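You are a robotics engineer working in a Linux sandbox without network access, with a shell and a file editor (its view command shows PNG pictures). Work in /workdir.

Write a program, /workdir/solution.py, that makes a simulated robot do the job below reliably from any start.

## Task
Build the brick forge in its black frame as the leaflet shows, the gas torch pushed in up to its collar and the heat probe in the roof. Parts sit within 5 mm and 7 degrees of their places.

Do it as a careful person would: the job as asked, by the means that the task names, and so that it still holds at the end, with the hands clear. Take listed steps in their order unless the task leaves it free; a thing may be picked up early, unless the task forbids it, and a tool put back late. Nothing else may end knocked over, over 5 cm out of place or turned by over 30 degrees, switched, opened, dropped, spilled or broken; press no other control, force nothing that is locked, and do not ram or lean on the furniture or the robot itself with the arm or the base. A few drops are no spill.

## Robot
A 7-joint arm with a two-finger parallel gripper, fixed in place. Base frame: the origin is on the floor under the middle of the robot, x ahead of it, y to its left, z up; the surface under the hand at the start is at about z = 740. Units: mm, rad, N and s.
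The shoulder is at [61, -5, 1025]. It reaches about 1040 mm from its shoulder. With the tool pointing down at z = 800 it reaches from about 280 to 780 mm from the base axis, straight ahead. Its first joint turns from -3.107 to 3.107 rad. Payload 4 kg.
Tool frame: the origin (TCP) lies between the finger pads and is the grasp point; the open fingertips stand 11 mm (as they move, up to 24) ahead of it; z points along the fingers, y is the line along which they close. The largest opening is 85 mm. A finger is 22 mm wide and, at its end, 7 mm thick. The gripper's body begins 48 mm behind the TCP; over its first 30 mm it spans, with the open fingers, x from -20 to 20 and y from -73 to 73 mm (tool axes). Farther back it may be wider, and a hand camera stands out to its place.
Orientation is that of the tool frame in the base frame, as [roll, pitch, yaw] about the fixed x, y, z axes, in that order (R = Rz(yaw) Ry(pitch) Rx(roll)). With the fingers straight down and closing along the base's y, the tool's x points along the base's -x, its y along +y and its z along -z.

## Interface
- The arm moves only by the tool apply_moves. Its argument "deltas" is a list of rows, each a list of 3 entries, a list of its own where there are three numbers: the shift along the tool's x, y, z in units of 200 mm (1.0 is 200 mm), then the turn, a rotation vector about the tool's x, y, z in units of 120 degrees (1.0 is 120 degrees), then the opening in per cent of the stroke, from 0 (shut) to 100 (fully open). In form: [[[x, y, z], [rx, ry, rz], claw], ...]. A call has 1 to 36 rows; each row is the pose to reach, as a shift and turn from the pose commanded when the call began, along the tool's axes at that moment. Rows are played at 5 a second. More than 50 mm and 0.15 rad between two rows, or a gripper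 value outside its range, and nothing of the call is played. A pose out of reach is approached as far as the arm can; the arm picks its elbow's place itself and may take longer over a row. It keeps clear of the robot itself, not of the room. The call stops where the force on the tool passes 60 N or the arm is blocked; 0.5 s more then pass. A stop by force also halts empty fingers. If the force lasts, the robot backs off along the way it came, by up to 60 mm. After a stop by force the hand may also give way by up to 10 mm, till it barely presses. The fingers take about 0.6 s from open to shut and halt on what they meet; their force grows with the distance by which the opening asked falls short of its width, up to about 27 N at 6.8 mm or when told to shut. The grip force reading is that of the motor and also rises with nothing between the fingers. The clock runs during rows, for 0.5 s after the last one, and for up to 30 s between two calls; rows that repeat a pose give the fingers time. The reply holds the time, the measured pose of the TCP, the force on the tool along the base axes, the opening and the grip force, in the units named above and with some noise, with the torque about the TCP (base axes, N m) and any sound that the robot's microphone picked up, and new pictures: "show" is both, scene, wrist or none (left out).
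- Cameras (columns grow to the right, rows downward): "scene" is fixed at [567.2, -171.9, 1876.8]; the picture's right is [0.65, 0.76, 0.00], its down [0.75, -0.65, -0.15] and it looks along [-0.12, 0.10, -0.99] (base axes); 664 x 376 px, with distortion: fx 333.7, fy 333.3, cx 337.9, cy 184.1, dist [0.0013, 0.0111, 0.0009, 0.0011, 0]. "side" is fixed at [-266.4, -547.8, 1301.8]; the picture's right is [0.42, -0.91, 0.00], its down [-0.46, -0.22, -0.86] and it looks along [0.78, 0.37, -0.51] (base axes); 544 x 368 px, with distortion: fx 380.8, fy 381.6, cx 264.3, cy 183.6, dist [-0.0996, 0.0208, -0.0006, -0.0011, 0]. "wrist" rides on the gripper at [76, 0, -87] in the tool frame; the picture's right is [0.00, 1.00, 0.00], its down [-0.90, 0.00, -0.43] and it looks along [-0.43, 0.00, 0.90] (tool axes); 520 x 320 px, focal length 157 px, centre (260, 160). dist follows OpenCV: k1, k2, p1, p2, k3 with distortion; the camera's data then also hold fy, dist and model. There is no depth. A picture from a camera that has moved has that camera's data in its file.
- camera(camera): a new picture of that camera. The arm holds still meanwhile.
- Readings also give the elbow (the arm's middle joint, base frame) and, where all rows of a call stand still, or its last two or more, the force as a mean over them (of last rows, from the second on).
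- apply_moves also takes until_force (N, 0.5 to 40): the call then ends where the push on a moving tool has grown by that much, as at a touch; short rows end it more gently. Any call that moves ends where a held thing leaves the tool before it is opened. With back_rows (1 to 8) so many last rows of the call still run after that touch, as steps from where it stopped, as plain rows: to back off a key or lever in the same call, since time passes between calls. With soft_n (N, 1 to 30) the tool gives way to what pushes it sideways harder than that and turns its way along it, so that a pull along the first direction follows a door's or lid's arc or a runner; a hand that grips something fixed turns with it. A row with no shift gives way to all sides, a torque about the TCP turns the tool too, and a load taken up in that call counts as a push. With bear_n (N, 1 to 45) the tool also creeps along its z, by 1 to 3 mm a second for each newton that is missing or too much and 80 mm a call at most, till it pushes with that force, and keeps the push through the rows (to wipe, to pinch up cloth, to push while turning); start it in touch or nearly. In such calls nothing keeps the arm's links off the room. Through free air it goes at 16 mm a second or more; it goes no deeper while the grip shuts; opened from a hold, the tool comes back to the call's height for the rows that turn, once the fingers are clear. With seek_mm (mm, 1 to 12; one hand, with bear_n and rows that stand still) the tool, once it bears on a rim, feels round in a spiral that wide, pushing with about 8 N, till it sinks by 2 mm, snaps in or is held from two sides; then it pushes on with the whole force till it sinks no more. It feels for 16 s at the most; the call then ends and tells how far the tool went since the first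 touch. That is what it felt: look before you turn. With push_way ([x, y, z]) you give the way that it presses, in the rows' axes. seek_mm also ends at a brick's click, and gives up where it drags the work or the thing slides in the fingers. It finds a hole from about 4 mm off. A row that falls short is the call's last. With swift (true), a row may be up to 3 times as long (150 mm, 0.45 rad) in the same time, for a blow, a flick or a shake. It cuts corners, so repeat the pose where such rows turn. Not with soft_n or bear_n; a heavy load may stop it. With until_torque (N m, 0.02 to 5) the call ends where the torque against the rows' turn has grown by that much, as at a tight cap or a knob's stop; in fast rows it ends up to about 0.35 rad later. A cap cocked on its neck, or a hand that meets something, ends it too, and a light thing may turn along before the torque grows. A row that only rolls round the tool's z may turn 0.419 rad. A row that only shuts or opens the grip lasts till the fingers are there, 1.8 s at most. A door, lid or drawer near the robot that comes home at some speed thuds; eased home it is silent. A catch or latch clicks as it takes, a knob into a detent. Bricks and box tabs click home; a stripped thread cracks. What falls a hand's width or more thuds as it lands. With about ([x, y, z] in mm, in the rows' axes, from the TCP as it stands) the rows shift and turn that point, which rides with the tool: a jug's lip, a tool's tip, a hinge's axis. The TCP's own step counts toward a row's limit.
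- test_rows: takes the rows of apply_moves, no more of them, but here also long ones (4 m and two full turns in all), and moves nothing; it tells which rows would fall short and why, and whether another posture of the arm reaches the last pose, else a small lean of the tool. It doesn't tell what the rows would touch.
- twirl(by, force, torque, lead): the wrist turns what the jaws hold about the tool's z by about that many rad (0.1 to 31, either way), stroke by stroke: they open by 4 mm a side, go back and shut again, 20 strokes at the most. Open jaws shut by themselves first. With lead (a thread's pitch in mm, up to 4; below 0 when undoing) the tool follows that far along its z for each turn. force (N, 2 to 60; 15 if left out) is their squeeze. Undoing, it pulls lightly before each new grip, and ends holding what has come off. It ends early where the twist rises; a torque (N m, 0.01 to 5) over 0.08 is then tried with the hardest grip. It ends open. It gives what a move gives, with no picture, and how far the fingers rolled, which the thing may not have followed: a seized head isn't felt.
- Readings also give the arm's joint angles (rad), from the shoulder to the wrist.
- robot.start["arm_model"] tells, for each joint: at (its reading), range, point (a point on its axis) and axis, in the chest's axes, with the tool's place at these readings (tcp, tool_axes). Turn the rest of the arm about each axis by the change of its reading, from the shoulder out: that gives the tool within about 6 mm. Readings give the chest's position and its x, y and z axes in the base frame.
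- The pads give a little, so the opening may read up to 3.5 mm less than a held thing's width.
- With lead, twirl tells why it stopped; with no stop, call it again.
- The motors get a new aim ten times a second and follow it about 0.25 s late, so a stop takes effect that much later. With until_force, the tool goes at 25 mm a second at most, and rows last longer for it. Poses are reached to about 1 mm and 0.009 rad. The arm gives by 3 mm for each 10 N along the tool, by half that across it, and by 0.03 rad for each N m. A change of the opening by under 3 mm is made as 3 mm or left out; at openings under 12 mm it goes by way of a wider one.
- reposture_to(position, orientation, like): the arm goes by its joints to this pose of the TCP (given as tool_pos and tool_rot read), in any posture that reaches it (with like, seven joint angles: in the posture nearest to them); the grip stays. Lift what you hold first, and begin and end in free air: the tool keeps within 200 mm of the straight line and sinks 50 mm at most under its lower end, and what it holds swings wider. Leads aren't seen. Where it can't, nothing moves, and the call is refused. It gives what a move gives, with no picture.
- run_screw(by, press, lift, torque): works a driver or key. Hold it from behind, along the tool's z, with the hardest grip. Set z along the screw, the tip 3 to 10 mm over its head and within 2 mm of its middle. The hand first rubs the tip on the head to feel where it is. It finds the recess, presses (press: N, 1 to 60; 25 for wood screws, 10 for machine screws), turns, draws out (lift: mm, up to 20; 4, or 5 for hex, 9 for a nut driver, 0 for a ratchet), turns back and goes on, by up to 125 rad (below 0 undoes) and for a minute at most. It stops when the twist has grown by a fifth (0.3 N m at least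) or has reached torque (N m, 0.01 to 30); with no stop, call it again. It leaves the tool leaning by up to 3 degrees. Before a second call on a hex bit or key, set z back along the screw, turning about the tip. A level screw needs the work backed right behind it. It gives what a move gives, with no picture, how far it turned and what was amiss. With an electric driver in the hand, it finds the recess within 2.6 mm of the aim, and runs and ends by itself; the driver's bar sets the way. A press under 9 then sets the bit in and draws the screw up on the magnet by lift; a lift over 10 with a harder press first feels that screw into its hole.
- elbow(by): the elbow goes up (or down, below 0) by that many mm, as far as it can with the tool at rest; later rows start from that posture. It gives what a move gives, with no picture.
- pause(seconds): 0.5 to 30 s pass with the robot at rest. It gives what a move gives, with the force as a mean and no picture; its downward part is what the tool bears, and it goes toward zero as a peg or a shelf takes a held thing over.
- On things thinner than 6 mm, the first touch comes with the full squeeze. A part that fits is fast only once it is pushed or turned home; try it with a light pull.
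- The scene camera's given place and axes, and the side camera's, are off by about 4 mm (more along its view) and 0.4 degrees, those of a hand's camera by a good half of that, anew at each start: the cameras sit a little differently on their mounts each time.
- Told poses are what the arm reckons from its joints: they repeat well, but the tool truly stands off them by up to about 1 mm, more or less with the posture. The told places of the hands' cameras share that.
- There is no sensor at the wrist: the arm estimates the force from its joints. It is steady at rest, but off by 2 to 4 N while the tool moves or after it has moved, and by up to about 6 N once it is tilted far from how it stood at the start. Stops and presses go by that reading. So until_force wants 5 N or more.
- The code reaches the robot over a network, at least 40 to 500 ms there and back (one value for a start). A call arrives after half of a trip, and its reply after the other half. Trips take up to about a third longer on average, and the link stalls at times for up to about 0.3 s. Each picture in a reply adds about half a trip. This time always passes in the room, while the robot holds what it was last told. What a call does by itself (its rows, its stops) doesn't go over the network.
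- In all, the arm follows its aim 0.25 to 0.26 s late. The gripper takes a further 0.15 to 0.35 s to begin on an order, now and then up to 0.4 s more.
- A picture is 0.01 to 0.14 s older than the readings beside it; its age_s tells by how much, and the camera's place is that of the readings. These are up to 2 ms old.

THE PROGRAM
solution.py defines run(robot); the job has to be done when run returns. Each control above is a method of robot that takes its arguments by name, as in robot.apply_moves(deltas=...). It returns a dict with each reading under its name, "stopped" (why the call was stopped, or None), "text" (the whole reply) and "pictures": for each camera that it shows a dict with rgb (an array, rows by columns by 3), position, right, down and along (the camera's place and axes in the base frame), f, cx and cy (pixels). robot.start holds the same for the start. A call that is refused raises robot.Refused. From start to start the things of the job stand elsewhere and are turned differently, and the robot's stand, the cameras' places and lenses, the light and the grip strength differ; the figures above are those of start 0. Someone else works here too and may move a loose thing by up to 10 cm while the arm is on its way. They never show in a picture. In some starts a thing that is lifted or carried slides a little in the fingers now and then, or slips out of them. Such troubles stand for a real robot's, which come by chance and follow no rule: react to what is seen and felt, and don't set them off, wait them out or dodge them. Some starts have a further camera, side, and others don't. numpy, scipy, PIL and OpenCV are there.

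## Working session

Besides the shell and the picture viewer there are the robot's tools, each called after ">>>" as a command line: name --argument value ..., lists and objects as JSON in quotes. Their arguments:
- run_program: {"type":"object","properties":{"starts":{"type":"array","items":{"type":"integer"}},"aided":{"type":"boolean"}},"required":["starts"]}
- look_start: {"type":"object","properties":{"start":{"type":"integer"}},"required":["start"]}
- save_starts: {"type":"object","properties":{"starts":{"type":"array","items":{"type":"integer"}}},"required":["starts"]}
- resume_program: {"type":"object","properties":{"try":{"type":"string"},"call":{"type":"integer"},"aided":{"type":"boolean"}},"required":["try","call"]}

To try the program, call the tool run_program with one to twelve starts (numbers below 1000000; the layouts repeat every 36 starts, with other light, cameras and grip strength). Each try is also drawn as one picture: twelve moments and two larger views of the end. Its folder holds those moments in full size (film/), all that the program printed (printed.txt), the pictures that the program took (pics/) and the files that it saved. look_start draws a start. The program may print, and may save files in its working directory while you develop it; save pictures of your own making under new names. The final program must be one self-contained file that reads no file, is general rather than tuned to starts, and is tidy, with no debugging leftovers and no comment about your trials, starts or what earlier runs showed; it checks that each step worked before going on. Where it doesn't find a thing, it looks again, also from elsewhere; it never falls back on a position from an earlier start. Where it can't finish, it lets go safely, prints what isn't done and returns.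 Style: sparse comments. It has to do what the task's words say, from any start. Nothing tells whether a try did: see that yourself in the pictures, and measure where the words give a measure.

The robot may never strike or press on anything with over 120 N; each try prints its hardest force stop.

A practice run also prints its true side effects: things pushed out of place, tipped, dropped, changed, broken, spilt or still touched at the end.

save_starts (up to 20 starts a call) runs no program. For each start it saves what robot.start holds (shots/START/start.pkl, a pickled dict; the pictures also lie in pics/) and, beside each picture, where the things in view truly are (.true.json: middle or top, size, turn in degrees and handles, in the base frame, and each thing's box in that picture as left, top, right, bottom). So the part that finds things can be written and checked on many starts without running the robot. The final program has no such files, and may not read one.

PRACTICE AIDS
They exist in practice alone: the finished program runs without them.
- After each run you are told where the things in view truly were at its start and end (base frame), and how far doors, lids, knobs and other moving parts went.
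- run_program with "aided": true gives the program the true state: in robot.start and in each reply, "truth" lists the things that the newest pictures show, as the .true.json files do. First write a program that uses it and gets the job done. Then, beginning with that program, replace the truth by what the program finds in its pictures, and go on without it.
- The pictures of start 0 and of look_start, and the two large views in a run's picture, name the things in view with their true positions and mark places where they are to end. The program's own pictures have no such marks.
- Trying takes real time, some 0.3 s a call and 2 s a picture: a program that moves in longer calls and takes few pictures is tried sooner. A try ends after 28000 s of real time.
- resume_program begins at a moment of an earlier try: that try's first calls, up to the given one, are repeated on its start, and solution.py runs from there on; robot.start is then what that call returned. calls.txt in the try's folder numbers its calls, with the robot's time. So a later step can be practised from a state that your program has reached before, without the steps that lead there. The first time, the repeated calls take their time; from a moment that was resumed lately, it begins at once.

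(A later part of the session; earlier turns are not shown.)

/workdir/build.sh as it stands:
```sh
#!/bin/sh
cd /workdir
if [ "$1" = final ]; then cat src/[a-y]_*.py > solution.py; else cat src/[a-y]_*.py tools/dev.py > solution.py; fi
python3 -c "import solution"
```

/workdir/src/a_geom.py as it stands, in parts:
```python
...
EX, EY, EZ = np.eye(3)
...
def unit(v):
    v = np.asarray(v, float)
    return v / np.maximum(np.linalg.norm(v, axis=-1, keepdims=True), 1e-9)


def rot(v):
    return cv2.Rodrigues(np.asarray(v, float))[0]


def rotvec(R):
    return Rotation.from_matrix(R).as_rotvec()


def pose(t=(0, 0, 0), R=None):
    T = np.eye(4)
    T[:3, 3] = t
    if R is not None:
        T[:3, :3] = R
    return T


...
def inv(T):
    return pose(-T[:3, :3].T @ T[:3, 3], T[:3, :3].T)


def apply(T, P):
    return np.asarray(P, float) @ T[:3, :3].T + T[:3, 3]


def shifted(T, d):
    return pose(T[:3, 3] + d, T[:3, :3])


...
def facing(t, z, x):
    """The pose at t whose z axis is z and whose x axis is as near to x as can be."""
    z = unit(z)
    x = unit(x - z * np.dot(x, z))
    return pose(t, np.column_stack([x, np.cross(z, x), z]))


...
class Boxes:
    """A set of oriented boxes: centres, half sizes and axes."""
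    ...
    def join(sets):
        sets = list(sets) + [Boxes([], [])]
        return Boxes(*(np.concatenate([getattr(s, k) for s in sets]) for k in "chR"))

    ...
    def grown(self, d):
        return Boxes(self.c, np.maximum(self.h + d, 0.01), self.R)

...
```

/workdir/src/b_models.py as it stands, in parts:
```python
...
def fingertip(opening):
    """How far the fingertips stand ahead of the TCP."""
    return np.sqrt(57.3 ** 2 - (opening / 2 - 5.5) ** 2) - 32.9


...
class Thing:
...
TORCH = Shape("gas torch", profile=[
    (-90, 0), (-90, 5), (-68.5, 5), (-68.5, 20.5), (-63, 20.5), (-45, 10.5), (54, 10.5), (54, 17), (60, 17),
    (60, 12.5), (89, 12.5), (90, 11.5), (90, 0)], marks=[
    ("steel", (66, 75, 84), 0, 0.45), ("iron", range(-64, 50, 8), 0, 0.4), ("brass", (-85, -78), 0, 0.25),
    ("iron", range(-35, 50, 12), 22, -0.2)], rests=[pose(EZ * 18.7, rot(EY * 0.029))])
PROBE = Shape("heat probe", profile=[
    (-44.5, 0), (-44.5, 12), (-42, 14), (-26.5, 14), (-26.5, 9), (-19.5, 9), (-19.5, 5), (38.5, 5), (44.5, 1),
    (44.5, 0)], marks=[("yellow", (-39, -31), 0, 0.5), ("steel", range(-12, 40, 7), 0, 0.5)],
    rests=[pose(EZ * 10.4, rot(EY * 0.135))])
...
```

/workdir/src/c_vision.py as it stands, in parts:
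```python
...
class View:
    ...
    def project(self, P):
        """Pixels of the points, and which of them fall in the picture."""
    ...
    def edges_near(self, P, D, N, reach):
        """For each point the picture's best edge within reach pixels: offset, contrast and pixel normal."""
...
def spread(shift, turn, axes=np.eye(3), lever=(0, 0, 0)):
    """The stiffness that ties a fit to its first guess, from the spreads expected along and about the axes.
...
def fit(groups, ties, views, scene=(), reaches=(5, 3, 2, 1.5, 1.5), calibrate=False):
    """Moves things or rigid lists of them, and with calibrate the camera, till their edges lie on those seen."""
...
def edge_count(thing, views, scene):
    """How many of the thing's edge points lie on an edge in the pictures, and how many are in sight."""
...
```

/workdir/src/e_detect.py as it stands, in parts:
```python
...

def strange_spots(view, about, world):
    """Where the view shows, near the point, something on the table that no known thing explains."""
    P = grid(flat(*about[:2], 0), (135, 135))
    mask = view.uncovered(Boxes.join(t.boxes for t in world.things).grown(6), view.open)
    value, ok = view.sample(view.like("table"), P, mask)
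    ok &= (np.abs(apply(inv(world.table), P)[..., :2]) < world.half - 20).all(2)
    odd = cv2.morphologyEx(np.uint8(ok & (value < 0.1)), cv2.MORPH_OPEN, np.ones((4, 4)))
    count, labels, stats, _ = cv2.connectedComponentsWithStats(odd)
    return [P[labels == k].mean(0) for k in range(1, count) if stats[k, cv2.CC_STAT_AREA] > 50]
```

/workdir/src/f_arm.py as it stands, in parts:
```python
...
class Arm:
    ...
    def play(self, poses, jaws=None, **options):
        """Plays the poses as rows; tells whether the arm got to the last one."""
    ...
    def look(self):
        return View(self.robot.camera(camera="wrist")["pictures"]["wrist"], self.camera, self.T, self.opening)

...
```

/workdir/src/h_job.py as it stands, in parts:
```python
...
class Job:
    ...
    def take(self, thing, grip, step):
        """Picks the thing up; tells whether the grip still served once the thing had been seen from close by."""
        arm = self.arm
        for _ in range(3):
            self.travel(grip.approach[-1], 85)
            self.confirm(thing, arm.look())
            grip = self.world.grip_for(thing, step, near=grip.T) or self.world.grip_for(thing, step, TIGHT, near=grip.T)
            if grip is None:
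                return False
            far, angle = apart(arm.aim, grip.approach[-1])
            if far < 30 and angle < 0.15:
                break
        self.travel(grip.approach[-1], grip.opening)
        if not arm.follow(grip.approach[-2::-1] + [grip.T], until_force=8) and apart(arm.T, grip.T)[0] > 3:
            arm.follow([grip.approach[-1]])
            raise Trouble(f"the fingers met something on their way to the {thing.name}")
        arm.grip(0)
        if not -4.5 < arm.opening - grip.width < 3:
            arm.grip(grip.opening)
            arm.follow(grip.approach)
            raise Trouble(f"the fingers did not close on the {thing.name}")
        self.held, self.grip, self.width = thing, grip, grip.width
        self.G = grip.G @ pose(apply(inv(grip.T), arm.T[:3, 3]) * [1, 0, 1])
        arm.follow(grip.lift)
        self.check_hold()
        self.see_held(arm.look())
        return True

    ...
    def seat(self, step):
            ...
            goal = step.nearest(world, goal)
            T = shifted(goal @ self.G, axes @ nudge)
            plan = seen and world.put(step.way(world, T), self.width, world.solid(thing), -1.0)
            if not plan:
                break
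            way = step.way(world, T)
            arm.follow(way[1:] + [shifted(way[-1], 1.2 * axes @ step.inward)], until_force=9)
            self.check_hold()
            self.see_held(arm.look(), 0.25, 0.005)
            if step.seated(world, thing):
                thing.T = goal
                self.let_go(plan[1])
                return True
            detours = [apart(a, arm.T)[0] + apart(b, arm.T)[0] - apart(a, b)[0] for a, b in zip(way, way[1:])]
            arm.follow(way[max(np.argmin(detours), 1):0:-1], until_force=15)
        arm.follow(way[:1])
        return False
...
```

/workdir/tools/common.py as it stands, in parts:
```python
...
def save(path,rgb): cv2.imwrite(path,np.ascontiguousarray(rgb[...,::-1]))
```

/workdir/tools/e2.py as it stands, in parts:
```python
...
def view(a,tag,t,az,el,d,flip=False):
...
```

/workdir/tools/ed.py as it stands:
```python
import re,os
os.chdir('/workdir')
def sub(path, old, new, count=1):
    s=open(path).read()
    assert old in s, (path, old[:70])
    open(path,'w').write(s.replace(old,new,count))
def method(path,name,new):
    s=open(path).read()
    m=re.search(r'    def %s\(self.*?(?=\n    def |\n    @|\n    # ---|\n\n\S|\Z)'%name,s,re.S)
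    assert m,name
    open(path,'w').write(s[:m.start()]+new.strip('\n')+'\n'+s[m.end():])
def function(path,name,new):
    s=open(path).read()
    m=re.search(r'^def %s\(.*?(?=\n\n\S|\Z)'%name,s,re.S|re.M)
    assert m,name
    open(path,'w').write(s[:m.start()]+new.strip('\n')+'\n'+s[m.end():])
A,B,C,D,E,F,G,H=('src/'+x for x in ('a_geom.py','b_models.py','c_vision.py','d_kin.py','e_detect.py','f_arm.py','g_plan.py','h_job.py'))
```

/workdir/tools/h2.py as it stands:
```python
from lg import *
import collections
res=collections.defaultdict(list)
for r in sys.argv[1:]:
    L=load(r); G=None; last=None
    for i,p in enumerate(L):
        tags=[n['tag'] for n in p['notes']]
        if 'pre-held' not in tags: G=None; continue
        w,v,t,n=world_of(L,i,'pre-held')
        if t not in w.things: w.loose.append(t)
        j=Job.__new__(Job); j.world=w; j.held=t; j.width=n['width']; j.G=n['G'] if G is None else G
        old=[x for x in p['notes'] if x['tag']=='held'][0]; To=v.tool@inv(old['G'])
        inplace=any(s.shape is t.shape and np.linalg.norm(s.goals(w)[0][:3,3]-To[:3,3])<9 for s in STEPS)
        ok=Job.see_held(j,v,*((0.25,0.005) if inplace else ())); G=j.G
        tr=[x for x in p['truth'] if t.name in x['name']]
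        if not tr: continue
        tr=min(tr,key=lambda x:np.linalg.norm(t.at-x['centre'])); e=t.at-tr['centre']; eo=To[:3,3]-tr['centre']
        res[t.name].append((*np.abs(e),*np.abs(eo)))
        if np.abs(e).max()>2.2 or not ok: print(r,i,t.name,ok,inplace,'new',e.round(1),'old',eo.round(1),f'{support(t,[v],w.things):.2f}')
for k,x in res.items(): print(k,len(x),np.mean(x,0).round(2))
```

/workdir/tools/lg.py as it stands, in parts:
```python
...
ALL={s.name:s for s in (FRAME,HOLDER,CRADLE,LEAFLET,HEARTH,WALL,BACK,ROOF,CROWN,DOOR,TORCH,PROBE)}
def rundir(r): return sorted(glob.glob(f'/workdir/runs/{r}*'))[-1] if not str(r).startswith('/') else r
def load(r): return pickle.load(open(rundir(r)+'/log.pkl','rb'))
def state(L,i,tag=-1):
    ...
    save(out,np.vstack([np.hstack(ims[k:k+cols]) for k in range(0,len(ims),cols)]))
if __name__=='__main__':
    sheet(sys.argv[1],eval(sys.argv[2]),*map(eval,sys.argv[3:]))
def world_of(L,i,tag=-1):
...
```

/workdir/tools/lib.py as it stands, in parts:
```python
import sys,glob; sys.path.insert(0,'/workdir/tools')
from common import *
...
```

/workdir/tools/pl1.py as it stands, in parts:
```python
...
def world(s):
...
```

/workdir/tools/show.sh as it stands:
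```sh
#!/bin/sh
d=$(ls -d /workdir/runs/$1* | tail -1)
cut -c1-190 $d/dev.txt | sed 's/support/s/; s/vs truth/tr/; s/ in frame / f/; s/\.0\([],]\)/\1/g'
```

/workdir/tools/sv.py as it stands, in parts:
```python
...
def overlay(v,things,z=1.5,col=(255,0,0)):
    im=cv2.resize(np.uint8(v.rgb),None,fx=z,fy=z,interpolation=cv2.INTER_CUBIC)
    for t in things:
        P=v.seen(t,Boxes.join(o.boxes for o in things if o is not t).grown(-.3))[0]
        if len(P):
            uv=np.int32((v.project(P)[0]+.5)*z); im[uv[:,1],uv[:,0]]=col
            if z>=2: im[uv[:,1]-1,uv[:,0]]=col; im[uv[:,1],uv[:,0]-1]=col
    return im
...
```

View /tmp/s.png

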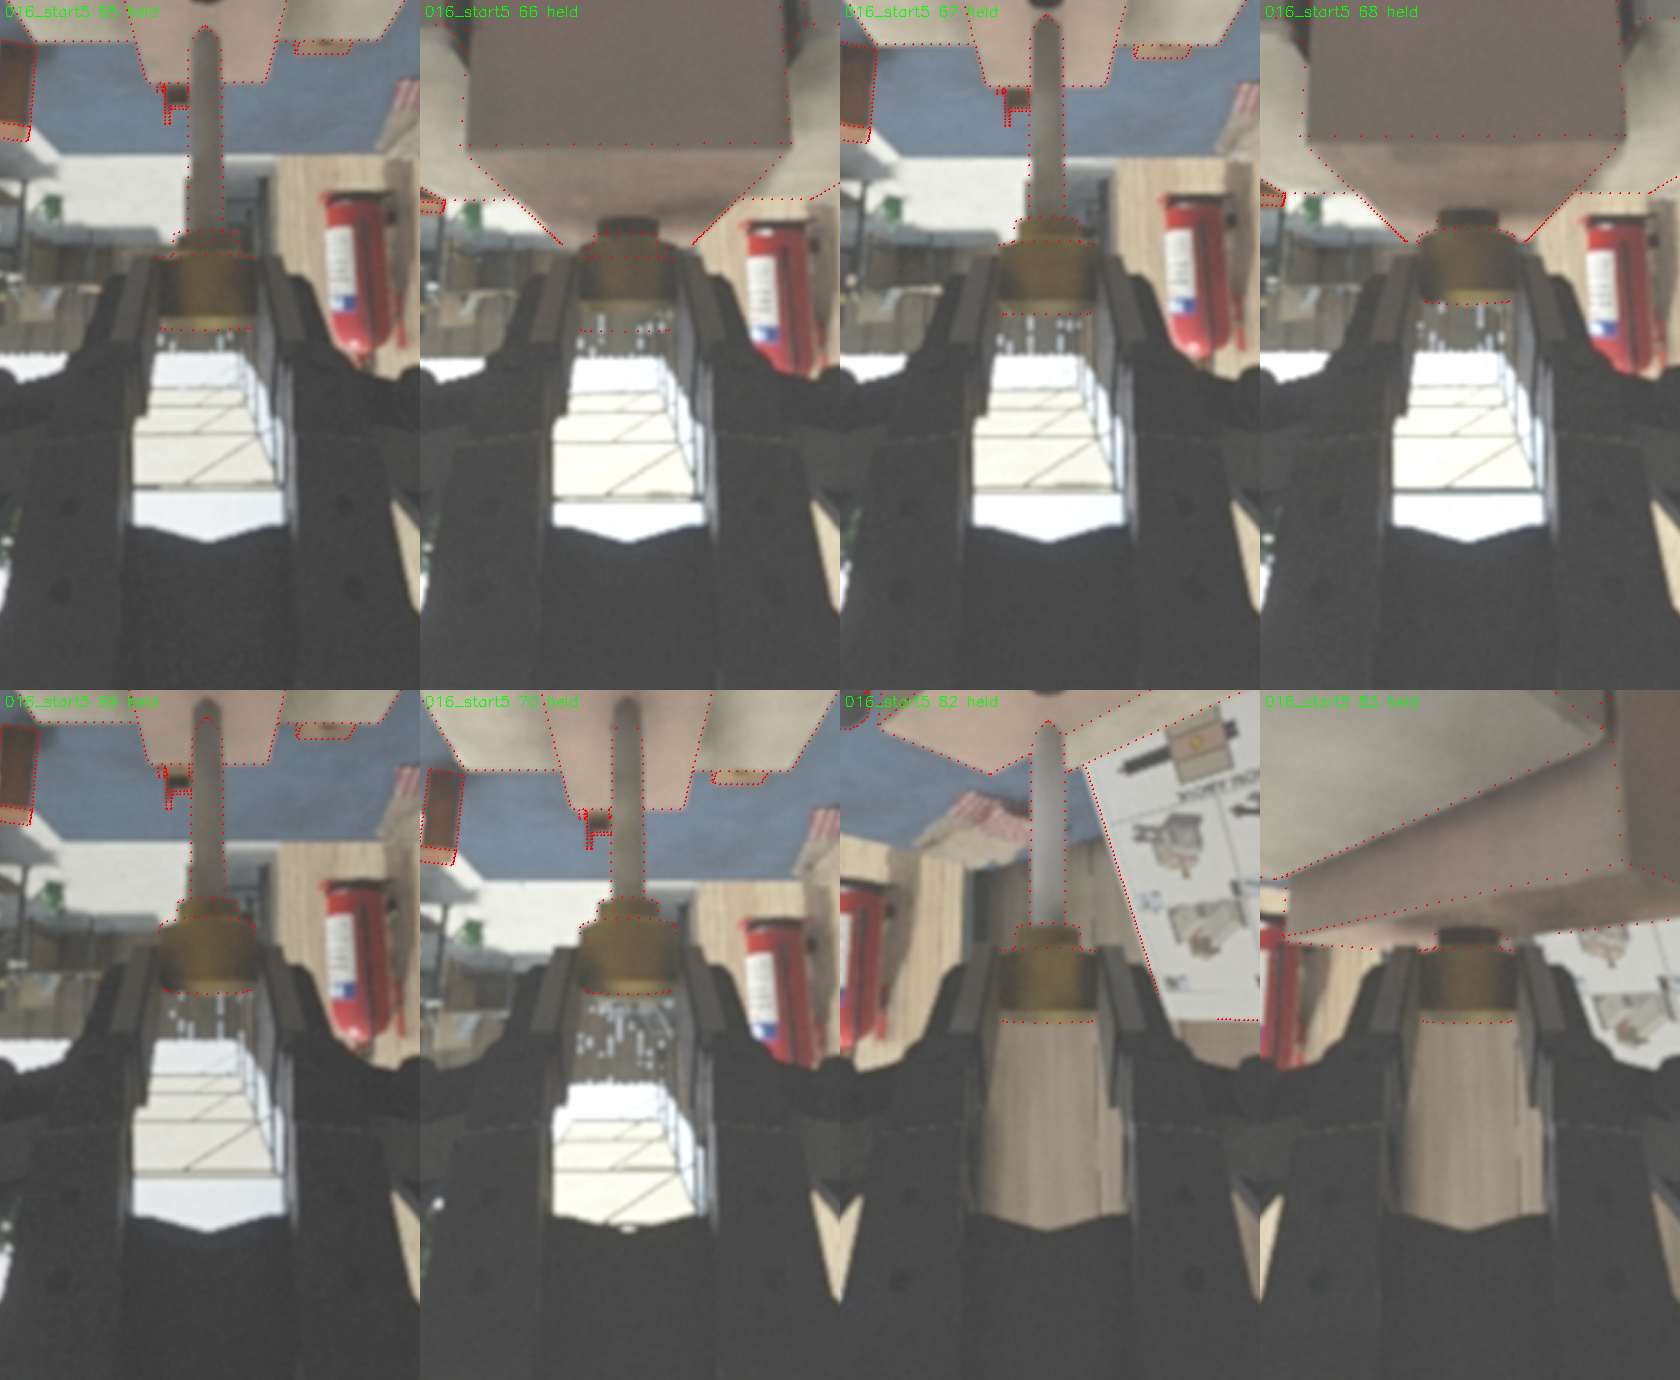

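```bash
cd /workdir/tools; cp -r ../src /tmp/src_016; python3 h2.py 015_start0 015_start4 015_start5 015_start6 016_start0 016_start1 016_start12 016_start13 016_start3 016_start4 016_start5 016_start6 2>&1 | tail -9
cat > /tmp/e.py <<'EOF'
import sys; sys.path.insert(0,'/workdir/tools')
from ed import *
method(H,'see_held','''
    def see_held(self, view):
        """Finds how the held thing has slid or swivelled between the fingers; tells whether it could be made out."""
        pad = apply(view.tool, EZ * (fingertip(self.width) - 10))
        self.held.T = view.tool @ inv(self.G)
        seen = track_held(self.held, facing(pad, view.tool[:3, 1], -EZ), view, self.world.things)
        self.G = inv(self.held.T) @ view.tool
        return seen
''')
sub(H,'self.see_held(arm.look(), 0.25, 0.005)','self.see_held(arm.look())')
sub(E,'''def strange_spots(''','''def track_held(thing, pads, view, scene):
    """Fits a held thing anew; tells whether it could be made out. The pads' x axis points down, z is their normal.

    Sliding down is the likeliest change, swivelling and sliding sideways need more of the picture to speak for them."""
    guess = thing.T

    def trial(down, aside=0, angle=0, play=(0.6, 0.4, 0.03), reaches=()):
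        thing.T = pads @ pose((down, aside, 0), rot(EZ * angle)) @ inv(pads) @ guess
        tie = spread((*play[:2], 0.4), (0.005, 0.005, play[2]), pads[:3, :3], pads[:3, 3] - thing.at)
        fit([thing], [tie], [view], scene, reaches)
        good, total = edge_count(thing, [view], scene)
        D = inv(pads) @ thing.T @ inv(guess) @ pads
        change = np.array([*D[:2, 3], rotvec(D[:3, :3])[2]]) / (1.5, 1.0, 0.04)
        return (good - 1.5 * (total - good)) / 4 - np.log(1 + change ** 2) @ (0.8, 1.5, 1.5), good / (total + 3), thing.T

    slides = sorted(range(-3, 20), key=lambda down: -trial(down)[0])[:2]
    tries = [trial(down, reaches=(3, 2, 1.5, 1.5)) for down in {0, *slides}]
    tries += [trial(slides[0], play=(3, 3, 0.1), reaches=(6, 4, 2, 1.5))]
    offsets = ((0, 0), (9, 0), (18, 0), (0, 9), (0, -9), (0, 24), (0, -24))
    for angle, offset in itertools.product((0, 0.15, -0.15, 0.35, -0.35), offsets):
        if max(tries, key=lambda t: t[0])[1] < 0.75:
            tries.append(trial(*offset, angle, (6, 6, 0.2), (12, 8, 5, 3, 2, 1.5)))
    _, share, T = max(tries, key=lambda t: t[0])
    thing.T = T if share > 0.5 else guess
    return share > 0.5


def strange_spots(''')
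EOF
python3 /tmp/e.py; cd /workdir; ./build.sh final; cd tools; sed -i 's/Job.see_held(j,v,\*((0.25,0.005) if inplace else ()))/Job.see_held(j,v)/' h2.py; time python3 h2.py 015_start0 015_start4 015_start5 015_start6 016_start0 016_start1 016_start12 016_start13 016_start3 016_start4 016_start5 016_start6
```

```text
016_start6 223 door brick True False new [ 3.1  4.3 14.8] old [-25.  -23.9  21.3] 0.75
hearth slab 52 [0.47 0.48 0.78 0.5  0.43 0.75]
heat probe 93 [2.25 2.86 2.05 2.25 3.48 2.06]
wall brick 150 [0.61 0.42 1.21 0.6  0.42 1.24]
back brick 27 [0.51 0.34 0.48 0.54 0.32 0.45]
roof brick 54 [0.49 0.43 0.44 0.47 0.44 0.35]
drilled roof brick 27 [0.5  0.32 0.3  0.51 0.33 0.31]
gas torch 41 [0.48 0.49 1.4  0.49 0.57 0.96]
door brick 163 [4.92 4.46 3.23 5.32 4.87 3.17]
015_start0 67 gas torch True True new [ 1.5 -0.1  2.8] old [ 1.  -0.1  0.7] 0.73
015_start4 64 gas torch False True new [-0.2  0.5  0.1] old [-0.2  0.2 -3.3] 0.00
015_start4 68 heat probe True False new [ 3.1 -1.  -1.5] old [ 2.7 -0.9 -1.2] 0.89
015_start4 69 heat probe True False new [ 3.4 -0.4 -1.4] old [ 3.2 -0.4 -1.3] 0.89
015_start4 71 heat probe True False new [ 4.9 -0.4 -0.4] old [ 0.7  0.2 -7. ] 0.73
015_start4 72 heat probe True False new [-0.3 -0.1 -4.4] old [ 2.3 -6.3 -2.2] 0.70
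015_start4 73 heat probe True False new [ 0.   0.5 -3.8] old [ 2.6 -5.7 -1.7] 0.73
015_start4 74 heat probe True False new [ 0.1 -0.2 -3.6] old [ 2.6 -6.4 -1.8] 0.73
015_start4 75 heat probe True False new [-0.7  0.3 -3.5] old [ 1.8 -5.9 -2. ] 0.73
015_start4 76 heat probe True False new [ 0.4  0.3 -3.2] old [ 2.7 -5.8 -1.8] 0.73
015_start4 77 heat probe True False new [ 0.2 -0.3 -2.6] old [ 2.6 -6.4 -2.2] 0.73
015_start4 78 heat probe True False new [ 0.1 -1.  -2.2] old [ 2.4 -6.9 -2. ] 0.73
015_start4 79 heat probe True False new [ 0.5 -0.3 -2.6] old [ 2.9 -6.4 -2.3] 0.67
015_start4 80 heat probe True False new [ 1.  -0.9 -2.3] old [ 3.5 -7.3 -2. ] 0.67
015_start4 81 heat probe True False new [ 0.5 -0.7 -2.7] old [ 3.1 -7.1 -2.5] 0.60
015_start4 82 heat probe True False new [ 0.2 -0.7 -2.2] old [ 2.7 -7.3 -2. ] 0.60
015_start4 83 heat probe True False new [ 0.1 -0.5 -2.8] old [ 2.6 -7.  -2.6] 0.60
015_start4 84 heat probe True False new [-0.3 -0.7 -2.9] old [ 2.2 -6.8 -2.7] 0.60
015_start4 85 heat probe True False new [ 0.7 -1.3 -2.9] old [ 3.2 -7.5 -2.8] 0.60
015_start5 66 heat probe True False new [ 5.4 -0.4 -2. ] old [ 11.1  -1.  -10.5] 0.70
015_start5 67 heat probe True False new [ 0.2  0.1 -6.1] old [ 0.1  6.1 -5.1] 0.70
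015_start5 68 heat probe True False new [ 0.4  1.1 -4.6] old [ 0.3  7.1 -4.7] 0.70
015_start5 69 heat probe True False new [ 0.5  1.2 -4.7] old [ 0.3  7.1 -3.3] 0.67
015_start5 70 heat probe True False new [ 0.8  1.2 -4.2] old [ 0.6  7.1 -2.9] 0.67
015_start5 71 heat probe True False new [ 0.3  1.5 -4.5] old [ 0.2  7.4 -2.9] 0.67
015_start5 72 heat probe True False new [ 0.2  1.7 -4.4] old [ 0.1  7.6 -3. ] 0.73
015_start5 73 heat probe True False new [ 0.7  1.2 -4.1] old [ 0.6  7.  -2.7] 0.73
015_start5 74 heat probe True False new [ 0.1  1.8 -4.1] old [-0.1  7.6 -2.7] 0.67
015_start5 75 heat probe True False new [ 0.8  1.9 -3.7] old [ 0.7  7.5 -3.1] 0.73
015_start5 76 heat probe True False new [ 0.3  2.1 -3.4] old [ 0.2  7.7 -2.8] 0.73
015_start5 77 heat probe True False new [ 1.1  1.6 -3.2] old [ 1.   7.2 -2.8] 0.67
015_start5 78 heat probe True False new [ 0.6  2.6 -3.3] old [ 0.6  8.2 -2.9] 0.70
015_start5 79 heat probe True False new [ 0.1  2.3 -3.7] old [ 0.   8.1 -3.7] 0.73
015_start5 80 heat probe True False new [ 0.6  1.8 -3.6] old [ 0.5  7.6 -3.5] 0.73
015_start6 48 gas torch True False new [ 0.7 -0.4 -3.9] old [ 0.7 -0.4 -2. ] 0.86
015_start6 49 gas torch True False new [ 0.2 -0.4 -2.8] old [ 0.6 -0.8 -1.2] 0.90
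015_start6 50 gas torch True False new [ 0.3 -0.5 -3.2] old [ 0.4 -0.6 -2.8] 0.88
015_start6 51 gas torch True False new [-0.6  0.3 -2.8] old [-0.3  0.1 -3.1] 0.91
015_start6 53 gas torch True False new [-0.9  0.9 -2.3] old [-0.8  0.8 -1.7] 0.90
015_start6 54 gas torch True False new [-0.4  0.7 -2.5] old [-0.4  0.7 -2.6] 0.93
015_start6 55 gas torch True True new [-0.5  0.3 -2.5] old [-0.4  0.3 -2.3] 0.63
015_start6 69 heat probe True False new [ 2.4  1.  -1.7] old [ 8.1  0.9 -2.4] 0.67
015_start6 70 heat probe True False new [ 2.5  0.4 -1.9] old [ 8.6  0.3 -2.5] 0.67
015_start6 71 heat probe True False new [ 2.9  0.3 -2.3] old [ 9.   0.2 -2.8] 0.67
015_start6 72 heat probe True False new [ 3.5  0.2 -2.5] old [ 9.9  0.  -2.8] 0.67
015_start6 73 heat probe True False new [ 3.7  0.7 -1.8] old [10.   0.6 -2. ] 0.67
015_start6 74 heat probe True False new [ 3.7  0.  -2.6] old [10.1 -0.1 -2.9] 0.67
015_start6 75 heat probe True False new [ 3.9  0.7 -2.2] old [10.3  0.5 -2.5] 0.67
016_start0 52 gas torch True True new [ 0.7 -0.2  2.5] old [ 0.6 -0.3  1. ] 0.83
016_start1 77 wall brick True False new [ 1.2  0.1 -4.3] old [ 1.5  0.1 -2.7] 0.82
016_start1 90 wall brick True False new [-0.5  2.3  0.3] old [ 3.2 -2.  -0.3] 0.81
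016_start1 91 wall brick True False new [  1.4  -0.5 -17.2] old [ 1.5 -0.5 -2.5] 0.88
016_start1 98 wall brick True False new [ 0.7 -1.  -4.9] old [ 1.1 -1.1 -3.4] 0.88
016_start1 115 wall brick True False new [ 0.4  0.3 -2.2] old [ 0.4  0.3 -1.2] 0.80
016_start12 24 wall brick True True new [-2.3 -0.7  1.8] old [-2.  -0.7  1.4] 0.89
016_start12 58 gas torch True True new [0.1 0.8 6. ] old [-0.7  0.1  0.1] 0.78
016_start12 67 door brick True False new [-1.7  1.2 -2.2] old [-1.9  1.5 -2.6] 0.90
016_start12 68 door brick True True new [-1.8  0.2 -2.5] old [-1.9  0.5 -2.9] 0.33
016_start12 71 door brick True False new [-2.1  1.1 -2.4] old [-2.1  0.5 -2.4] 0.92
016_start13 77 wall brick True False new [ 1.2  0.1 -4.3] old [ 1.5  0.1 -2.7] 0.82
016_start13 90 wall brick True False new [-0.5  2.3  0.3] old [ 3.2 -2.  -0.3] 0.81
016_start13 91 wall brick True False new [  1.4  -0.5 -17.2] old [ 1.5 -0.5 -2.5] 0.88
016_start13 98 wall brick True False new [ 0.7 -1.  -4.9] old [ 1.1 -1.1 -3.4] 0.88
016_start13 115 wall brick True False new [ 0.4  0.3 -2.2] old [ 0.4  0.3 -1.2] 0.80
016_start4 55 gas torch False True new [-0.2 -0.3  0.2] old [-0.3 -0.3 -0.5] 0.00
016_start5 14 wall brick True False new [-0.  -0.4 -3.1] old [ 0.5 -0.3 -2.1] 0.86
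016_start5 49 gas torch True True new [0.3 1.9 6.2] old [-0.1  1.2 -0.6] 0.75
016_start6 49 gas torch True True new [-1.3  1.8  2.6] old [-0.9  1.6  0.4] 0.84
hearth slab 52 [0.51 0.51 0.99 0.5  0.43 0.75]
heat probe 93 [0.91 0.67 1.64 2.25 3.48 2.06]
wall brick 150 [0.51 0.39 0.92 0.6  0.42 1.24]
back brick 27 [0.51 0.4  0.59 0.54 0.32 0.45]
roof brick 54 [0.46 0.41 0.42 0.47 0.44 0.35]
drilled roof brick 27 [0.51 0.32 0.4  0.51 0.33 0.31]
gas torch 41 [0.52 0.55 1.43 0.49 0.57 0.96]
door brick 163 [0.55 0.39 0.61 5.32 4.87 3.17]
real	2m18.687s
user	2m16.960s
sys	0m0.461s
```

```bash
cd /workdir/tools; python3 - <<'EOF'
import re
s=open('lg.py').read()
s=s.replace("def rundir(r): return sorted(glob.glob(f'/workdir/runs/{r}*'))[-1] if not str(r).startswith('/') else r","def rundir(r): return (glob.glob(f'/workdir/runs/{r}') or sorted(glob.glob(f'/workdir/runs/{r}*')))[-1] if not str(r).startswith('/') else r")
open('lg.py','w').write(s)
s=open('show.sh').read()
s=s.replace("d=$(ls -d /workdir/runs/$1* | tail -1)","d=/workdir/runs/$1; [ -d $d ] || d=$(ls -d /workdir/runs/$1* | tail -1)")
open('show.sh','w').write(s)
EOF
cat > h3.py <<'EOF'
from lg import *
def redo(items,z=2,cols=2,box=None):
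    ims=[]
    for r,i in items:
        L=load(r); w,v,t,n=world_of(L,i,'pre-held')
        if t not in w.things: w.loose.append(t)
        j=Job.__new__(Job); j.world=w; j.held=t; j.width=n['width']; j.G=n['G']
        t.T=v.tool@inv(j.G); old=Thing(t.shape,t.T); a=edge_count(t,[v],w.things)
        ok=Job.see_held(j,v)
        tr=[x for x in L[i]['truth'] if t.name in x['name']]; tr=min(tr,key=lambda x:np.linalg.norm(t.at-x['centre']))
        print(r,i,ok,a,edge_count(t,[v],w.things),'err',(t.at-tr['centre']).round(1),'was',(old.at-tr['centre']).round(1),'turn',rotvec(old.T[:3,:3].T@t.T[:3,:3]).round(3))
        im=overlay(v,[x for x in w.things if x.name!='clutter'],z)
        P=v.seen(old,Boxes.join(o.boxes for o in w.things if o is not t))[0]
        if len(P):
            uv=np.int32((v.project(P)[0]+.5)*z)
            for d in ((0,0),(1,0),(0,1)): im[uv[:,1]-d[0],uv[:,0]-d[1]]=(0,255,0)
        im=np.uint8(255*(im/255)**0.8)
        if box: im=im[int(box[1]*z):int(box[3]*z),int(box[0]*z):int(box[2]*z)].copy()
        cv2.putText(im,f'{r} {i}',(4,16),0,0.5,(0,255,0),1); ims.append(im)
    while len(ims)%cols: ims.append(0*ims[0])
    save('/tmp/s.png',np.vstack([np.hstack(ims[k:k+cols]) for k in range(0,len(ims),cols)]))
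if __name__=='__main__': redo(*map(eval,sys.argv[1:]))
EOF
python3 h3.py "[('016_start12',58),('016_start5',49),('016_start13',91),('015_start6',48)]" 2.5 2 "(110,40,410,280)"
```

```text
016_start12 58 True (np.int64(41), 91) (np.int64(69), 84) err [0.1 0.8 6. ] was [-0.9 -0.2  0. ] turn [-0.    -0.044 -0.003]
016_start5 49 True (np.int64(31), 79) (np.int64(63), 79) err [0.3 1.9 6.3] was [ 0.4  1.  -0.5] turn [ 0.    -0.033  0.   ]
016_start13 91 True (np.int64(45), 46) (np.int64(46), 46) err [ 1.3 -0.5 -2.2] was [ 1.3 -0.7 -3.7] turn [ 0.     0.    -0.018]
015_start6 48 True (np.int64(73), 97) (np.int64(90), 101) err [ 0.7 -0.4 -3.5] was [ 0.8 -0.6 -0.6] turn [0.    0.005 0.001]
```

View /tmp/s.png

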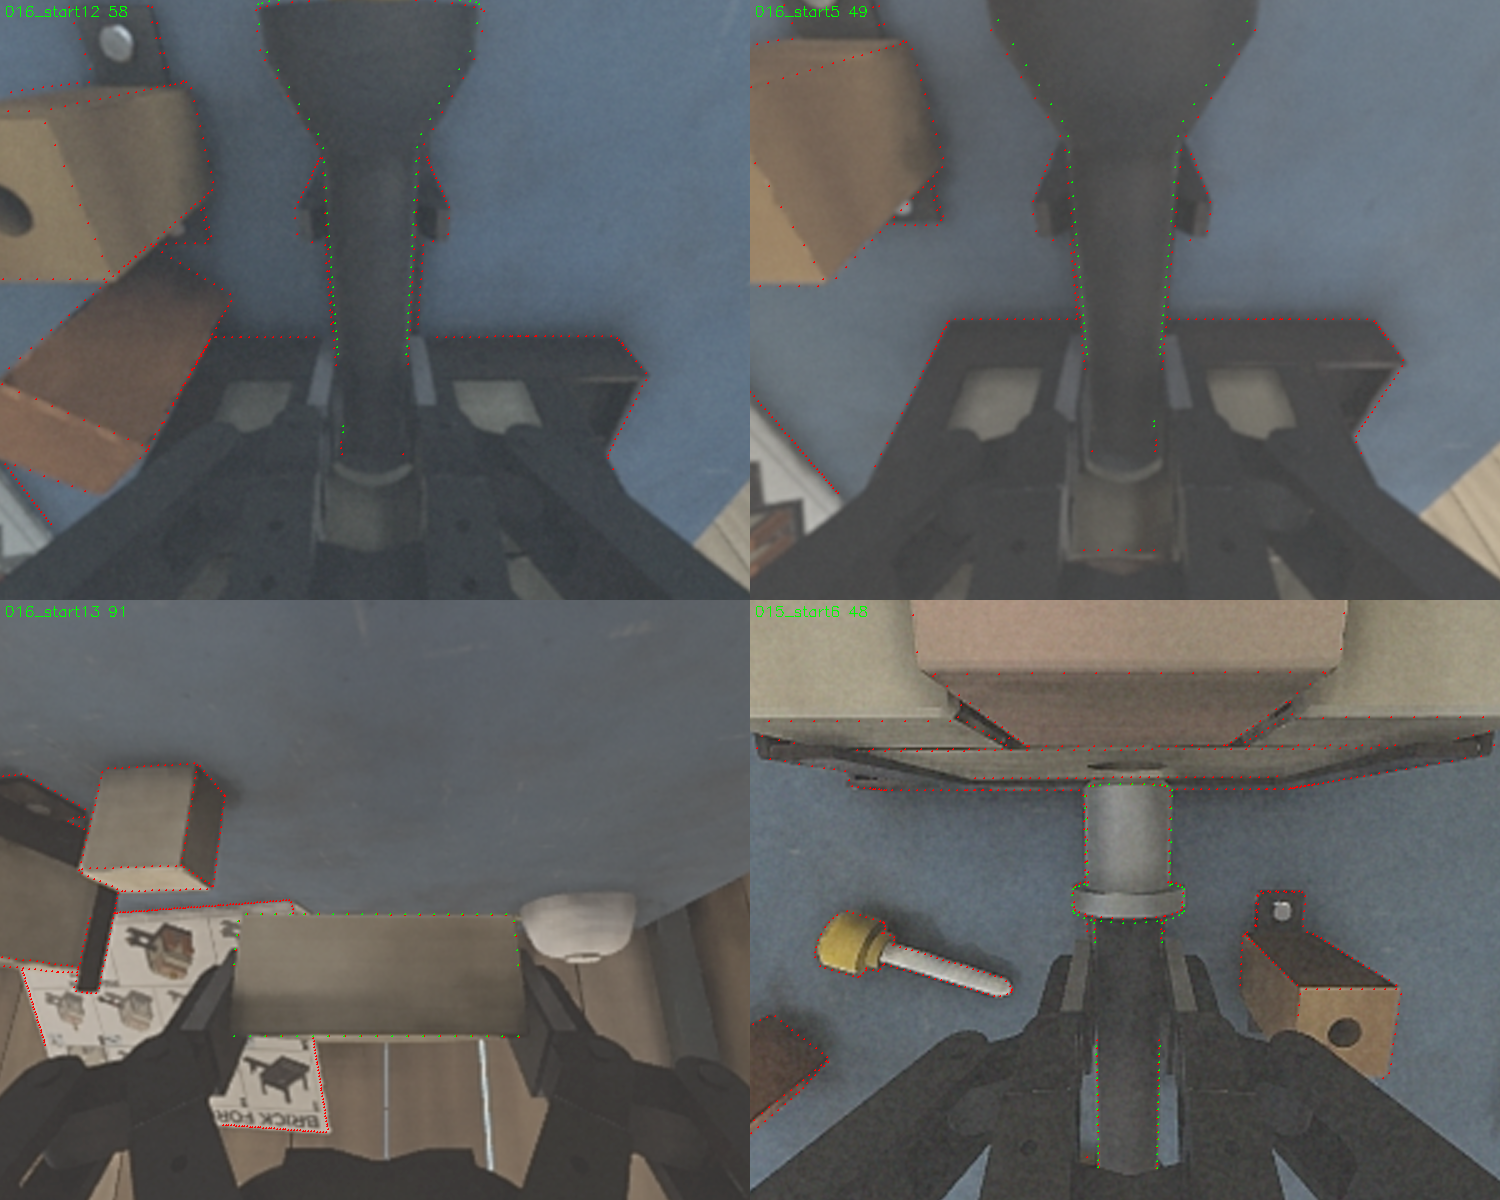

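```bash
cd /workdir/tools; cat > t3.py <<'EOF'
from lg import *
import collections
shape={'torch':TORCH,'probe':PROBE}[sys.argv[1]]
rows=[]
for d in sorted(glob.glob('/workdir/runs/01[4-9]_*')):
    if not os.path.exists(d+'/log.pkl'): continue
    L=load(d)
    for i,p in enumerate(L):
        tags=[n['tag'] for n in p['notes']]
        tag='held' if 'held' in tags else 'confirm' if 'confirm' in tags else None
        if not tag or not p['truth']: continue
        v,things,n=state(L,i,tag)
        t=next((x for x in things if x.shape is shape),None)
        tr=[x for x in p['truth'] if shape.name in x['name']]
        if t is None or not tr or np.linalg.norm(t.at-v.T[:3,3])>200 or np.linalg.norm(t.at-tr[0]['centre'])>8: continue
        t.T=shifted(t.T,tr[0]['centre']-t.at)
        # keep depth as true, refit across
        ray=unit(t.at-v.T[:3,3]); ax=facing(t.at,np.cross(t.T[:3,0],np.cross(EZ,t.T[:3,0])) if abs(t.T[2,0])<.9 else ray,t.T[:3,0])[:3,:3]
        fit([t],[spread((0.3,1.5,0.05),(0.001,0.004,0.02),ax)],[v],things,(4,3,3))
        P,D,N=v.seen(t,Boxes.join(o.boxes for o in things if o is not t).grown(-.3))
        if len(P)<20: continue
        off,c,across=v.edges_near(P,D,N,4)
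        g=((v.project(P+0.1*N)[0]-v.project(P)[0])*across).sum(1)*10
        loc=apply(inv(t.T),P); along=np.abs(D@t.T[:3,0])>0.6
        for x,o,cc,gg,al,r in zip(loc[:,0],off,c,g,along,np.hypot(loc[:,1],loc[:,2])):
            if cc>0.06: rows.append((x,o/gg,gg,al,r,hash(d)%1000,o))
R=np.array(rows); np.save('/tmp/R.npy',R)
for x in np.unique(R[R[:,3]>0,0].round(0)):
    m=(R[:,3]>0)&(R[:,0].round(0)==x)
    near=m&(R[:,2]>1.5); far=m&(R[:,2]<=1.5)
    print(f'x {x:5.0f} r {R[m,4].mean():5.1f} near n {near.sum():3d} {np.median(R[near,1]) if near.any() else 0:+.2f} far n {far.sum():3d} {np.median(R[far,1]) if far.any() else 0:+.2f}')
for x,r in np.unique(R[R[:,3]==0][:,[0,4]].round(1),axis=0):
    m=(R[:,3]==0)&(R[:,0].round(1)==x)&(R[:,4].round(1)==r); print('ring',x,r,m.sum(),np.percentile(R[m,1],[25,50,75]).round(2))
EOF
python3 t3.py torch; python3 t3.py probe
```

```text
Traceback (most recent call last):
  File "/workdir/tools/t3.py", line 6, in <module>
    if not os.path.exists(d+'/log.pkl'): continue
           ^^
NameError: name 'os' is not defined. Did you forget to import 'os'?
Traceback (most recent call last):
  File "/workdir/tools/t3.py", line 6, in <module>
    if not os.path.exists(d+'/log.pkl'): continue
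           ^^
NameError: name 'os' is not defined. Did you forget to import 'os'?
```

```bash
cd /workdir/tools; sed -i 's/^import collections/import collections, os/' t3.py; python3 t3.py torch; python3 t3.py probe
```

```text
x   -88 r   5.0 near n  20 -0.15 far n  49 -0.38
x   -85 r   5.0 near n  20 -0.14 far n  30 -0.34
x   -82 r   5.0 near n  26 -0.25 far n  28 -0.34
x   -79 r   5.0 near n  26 -0.24 far n  28 -0.33
x   -76 r   5.0 near n  18 -0.01 far n  28 +0.42
x   -73 r   5.0 near n  45 +0.17 far n  28 +2.54
x   -70 r   5.0 near n   7 -0.05 far n  28 +2.67
x   -66 r  20.5 near n 126 +0.04 far n  53 +0.01
x   -62 r  19.7 near n  66 +0.96 far n  49 +0.73
x   -61 r  19.7 near n  48 +1.04 far n  13 +0.58
x   -59 r  18.0 near n  42 +1.36 far n  25 +1.18
x   -58 r  18.0 near n  47 +1.31 far n  37 +1.04
x   -56 r  16.3 near n  66 +1.45 far n  50 +1.18
x   -55 r  16.3 near n  26 +1.38 far n   9 +1.36
x   -53 r  14.7 near n  43 +1.50 far n  24 +1.44
x   -52 r  14.7 near n  48 +1.49 far n  37 +1.26
x   -50 r  13.0 near n  65 +1.58 far n  48 +1.40
x   -49 r  13.0 near n  29 +1.51 far n  18 +1.48
x   -47 r  11.3 near n  37 +1.63 far n  19 +1.67
x   -46 r  11.3 near n  51 +1.59 far n  28 +1.62
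x   -44 r  10.5 near n  70 +0.62 far n  44 +0.45
x   -43 r  10.5 near n  32 +1.21 far n   8 +0.63
x   -41 r  10.5 near n  46 +0.01 far n  33 +0.85
x   -40 r  10.5 near n  74 -0.04 far n  34 +0.32
x   -38 r  10.5 near n  82 -0.03 far n  59 -0.06
x   -37 r  10.5 near n  39 -0.09 far n  13 +0.18
x   -35 r  10.5 near n  49 -0.06 far n  29 -0.28
x   -34 r  10.5 near n  72 -0.04 far n  45 +0.01
x   -32 r  10.5 near n  84 -0.04 far n  67 -0.04
x   -31 r  10.5 near n  35 +0.00 far n  13 -0.11
x   -29 r  10.5 near n  42 -0.06 far n  35 +0.08
x   -28 r  10.5 near n  75 -0.08 far n  48 -0.14
x   -26 r  10.5 near n  69 -0.00 far n  74 -0.09
x   -25 r  10.5 near n  33 +0.12 far n  26 -0.15
x   -23 r  10.5 near n  42 +0.14 far n  39 +0.07
x   -22 r  10.5 near n  61 +0.03 far n  62 -0.13
x   -20 r  10.5 near n  72 +0.15 far n  77 -0.04
x   -19 r  10.5 near n  33 +0.28 far n  24 -0.11
x   -17 r  10.5 near n  47 +0.31 far n  44 -0.05
x   -16 r  10.5 near n  54 +0.34 far n  62 -0.14
x   -14 r  10.5 near n  77 +0.28 far n  74 -0.12
x   -13 r  10.5 near n  25 +0.37 far n  31 -0.08
x   -11 r  10.5 near n  32 +0.26 far n  32 -0.08
x   -10 r  10.5 near n  70 +0.19 far n  78 -0.11
x    -8 r  10.5 near n  69 +0.21 far n  83 -0.13
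x    -7 r  10.5 near n  30 +0.31 far n  30 -0.14
x    -5 r  10.5 near n  22 +0.12 far n  34 -0.08
x    -4 r  10.5 near n  78 +0.16 far n  77 -0.06
x    -2 r  10.5 near n  72 +0.11 far n  72 +0.07
x    -1 r  10.5 near n  28 +0.04 far n  30 +0.01
x     1 r  10.5 near n  29 -0.04 far n  17 +0.11
x     2 r  10.5 near n  71 +0.10 far n  72 +0.07
x     4 r  10.5 near n  51 -0.02 far n  71 +0.03
x     5 r  10.5 near n  23 +0.03 far n  42 +0.13
x     7 r  10.5 near n  11 -0.15 far n  31 -0.06
x     8 r  10.5 near n  34 -0.01 far n  99 +0.04
x    10 r  10.5 near n  10 +0.06 far n  94 -0.06
x    11 r  10.5 near n   8 +0.04 far n  52 -0.01
x    13 r  10.5 near n   4 +0.00 far n  31 -0.14
x    14 r  10.5 near n  14 +0.05 far n 112 -0.06
x    16 r  10.5 near n   8 +0.10 far n  84 +0.27
x    17 r  10.5 near n  10 +0.04 far n  55 +0.34
x    19 r  10.5 near n   3 +0.24 far n  15 +0.08
x    20 r  10.5 near n  15 +0.10 far n  44 +0.08
x    22 r  10.5 near n   7 +0.27 far n  32 +0.14
x    23 r  10.5 near n  11 +0.09 far n  26 +0.22
x    25 r  10.5 near n   6 +0.28 far n  14 +0.16
x    26 r  10.5 near n  10 +0.10 far n  47 +0.13
x    28 r  10.5 near n   7 +0.38 far n  38 +0.13
x    29 r  10.5 near n   7 +0.23 far n  29 +0.12
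x    31 r  10.5 near n   2 +0.22 far n  15 +0.09
x    32 r  10.5 near n  12 +0.15 far n  53 +0.14
x    34 r  10.5 near n   5 +0.13 far n  47 +0.10
x    35 r  10.5 near n   7 +0.12 far n  26 +0.10
x    37 r  10.5 near n   1 +0.21 far n  19 +0.04
x    38 r  10.5 near n   8 +0.34 far n  56 +0.14
x    40 r  10.5 near n   5 +0.11 far n  42 +0.44
x    41 r  10.5 near n   3 +0.23 far n  30 +0.54
x    43 r  10.5 near n   3 -0.12 far n  26 +0.52
x    44 r  10.5 near n   4 -0.05 far n  59 +0.41
x    46 r  10.5 near n   6 -0.08 far n  50 +0.38
x    47 r  10.5 near n   1 +0.21 far n  33 +0.00
x    49 r  10.5 near n   3 +0.15 far n  33 +0.49
x    50 r  10.5 near n   4 +0.01 far n  69 +0.28
x    52 r  10.5 near n   4 -0.24 far n  63 +0.42
x    53 r  10.5 near n   3 -0.32 far n  33 +0.57
x    55 r  17.0 near n   2 -0.45 far n  15 -0.38
x    56 r  17.0 near n   2 -0.46 far n  45 -0.25
x    58 r  17.0 near n   1 +0.24 far n  31 -0.47
x    59 r  17.0 near n   3 +0.01 far n  31 -0.35
x    62 r  12.5 near n   1 -0.04 far n  30 +0.04
x    65 r  12.5 near n   2 +0.10 far n  32 +0.01
x    68 r  12.5 near n   2 +0.03 far n  32 +0.04
x    71 r  12.5 near n   3 +0.08 far n  59 +0.10
x    74 r  12.5 near n   2 +0.07 far n  33 +0.09
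x    75 r  12.5 near n   2 -0.16 far n  24 +0.01
x    78 r  12.5 near n  12 -0.07 far n  81 +0.13
x    81 r  12.5 near n  12 -0.07 far n 103 +0.21
x    84 r  12.5 near n  13 -0.08 far n 124 +0.22
x    87 r  12.5 near n  17 -0.14 far n 116 +0.17
ring -90.0 5.0 200 [-0.07  0.07  0.21]
ring -68.5 20.5 1383 [-0.21 -0.03  0.08]
ring -63.0 20.5 171 [0.23 0.46 0.75]
ring 54.0 17.0 364 [-0.49 -0.21  0.06]
ring 60.0 17.0 736 [-2.49 -0.75 -0.03]
ring 89.0 12.5 511 [-0.45  0.01  0.36]
ring 90.0 11.5 139 [-0.57 -0.05  0.17]
x   -40 r  14.0 near n   5 -0.04 far n  61 +0.42
x   -37 r  14.0 near n   5 -0.18 far n  63 +0.66
x   -34 r  14.0 near n   5 -0.02 far n  63 +0.74
x   -31 r  14.0 near n   5 +0.05 far n  61 +1.00
x   -28 r  14.0 near n   4 +0.11 far n  63 +1.18
x   -25 r   9.0 near n   2 +0.16 far n  59 +0.03
x   -21 r   9.0 near n   2 +0.40 far n  59 -0.17
x   -18 r   5.0 near n   3 +0.09 far n  44 +0.07
x   -15 r   5.0 near n   3 +0.08 far n  46 +0.11
x   -12 r   5.0 near n   4 +0.05 far n  59 +0.10
x    -9 r   5.0 near n   4 +0.05 far n  60 +0.08
x    -6 r   5.0 near n   4 +0.08 far n  61 +0.07
x    -3 r   5.0 near n   4 +0.11 far n  65 +0.06
x     0 r   5.0 near n   4 +0.11 far n  72 +0.07
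x     3 r   5.0 near n   4 +0.04 far n  71 +0.07
x     6 r   5.0 near n   4 +0.11 far n  72 +0.07
x     9 r   5.0 near n   2 +0.19 far n   9 +0.12
x    10 r   5.0 near n   2 +0.05 far n  63 +0.08
x    13 r   5.0 near n   4 +0.14 far n  74 +0.08
x    16 r   5.0 near n   4 +0.15 far n  80 +0.10
x    19 r   5.0 near n   4 +0.13 far n  80 +0.09
x    22 r   5.0 near n   4 +0.12 far n  80 +0.10
x    25 r   5.0 near n   7 +0.02 far n  77 +0.08
x    28 r   5.0 near n  10 -0.00 far n  74 +0.07
x    31 r   5.0 near n  12 +0.01 far n  72 +0.05
x    34 r   5.0 near n  12 -0.02 far n  72 +0.06
x    37 r   5.0 near n  12 -0.05 far n  74 +0.03
x    40 r   4.0 near n  11 +0.92 far n  50 +0.62
x    43 r   2.0 near n  11 +0.83 far n  50 +0.49
ring -44.5 12.0 348 [-0.65 -0.34 -0.07]
ring -42.0 14.0 362 [-0.85 -0.37  0.09]
ring -26.5 14.0 578 [-0.2   0.1   1.03]
ring -19.5 9.0 282 [-0.45 -0.23 -0.04]
ring 38.5 5.0 72 [-0.08  0.05  0.24]
ring 44.5 1.0 85 [-0.76  0.    0.12]
```

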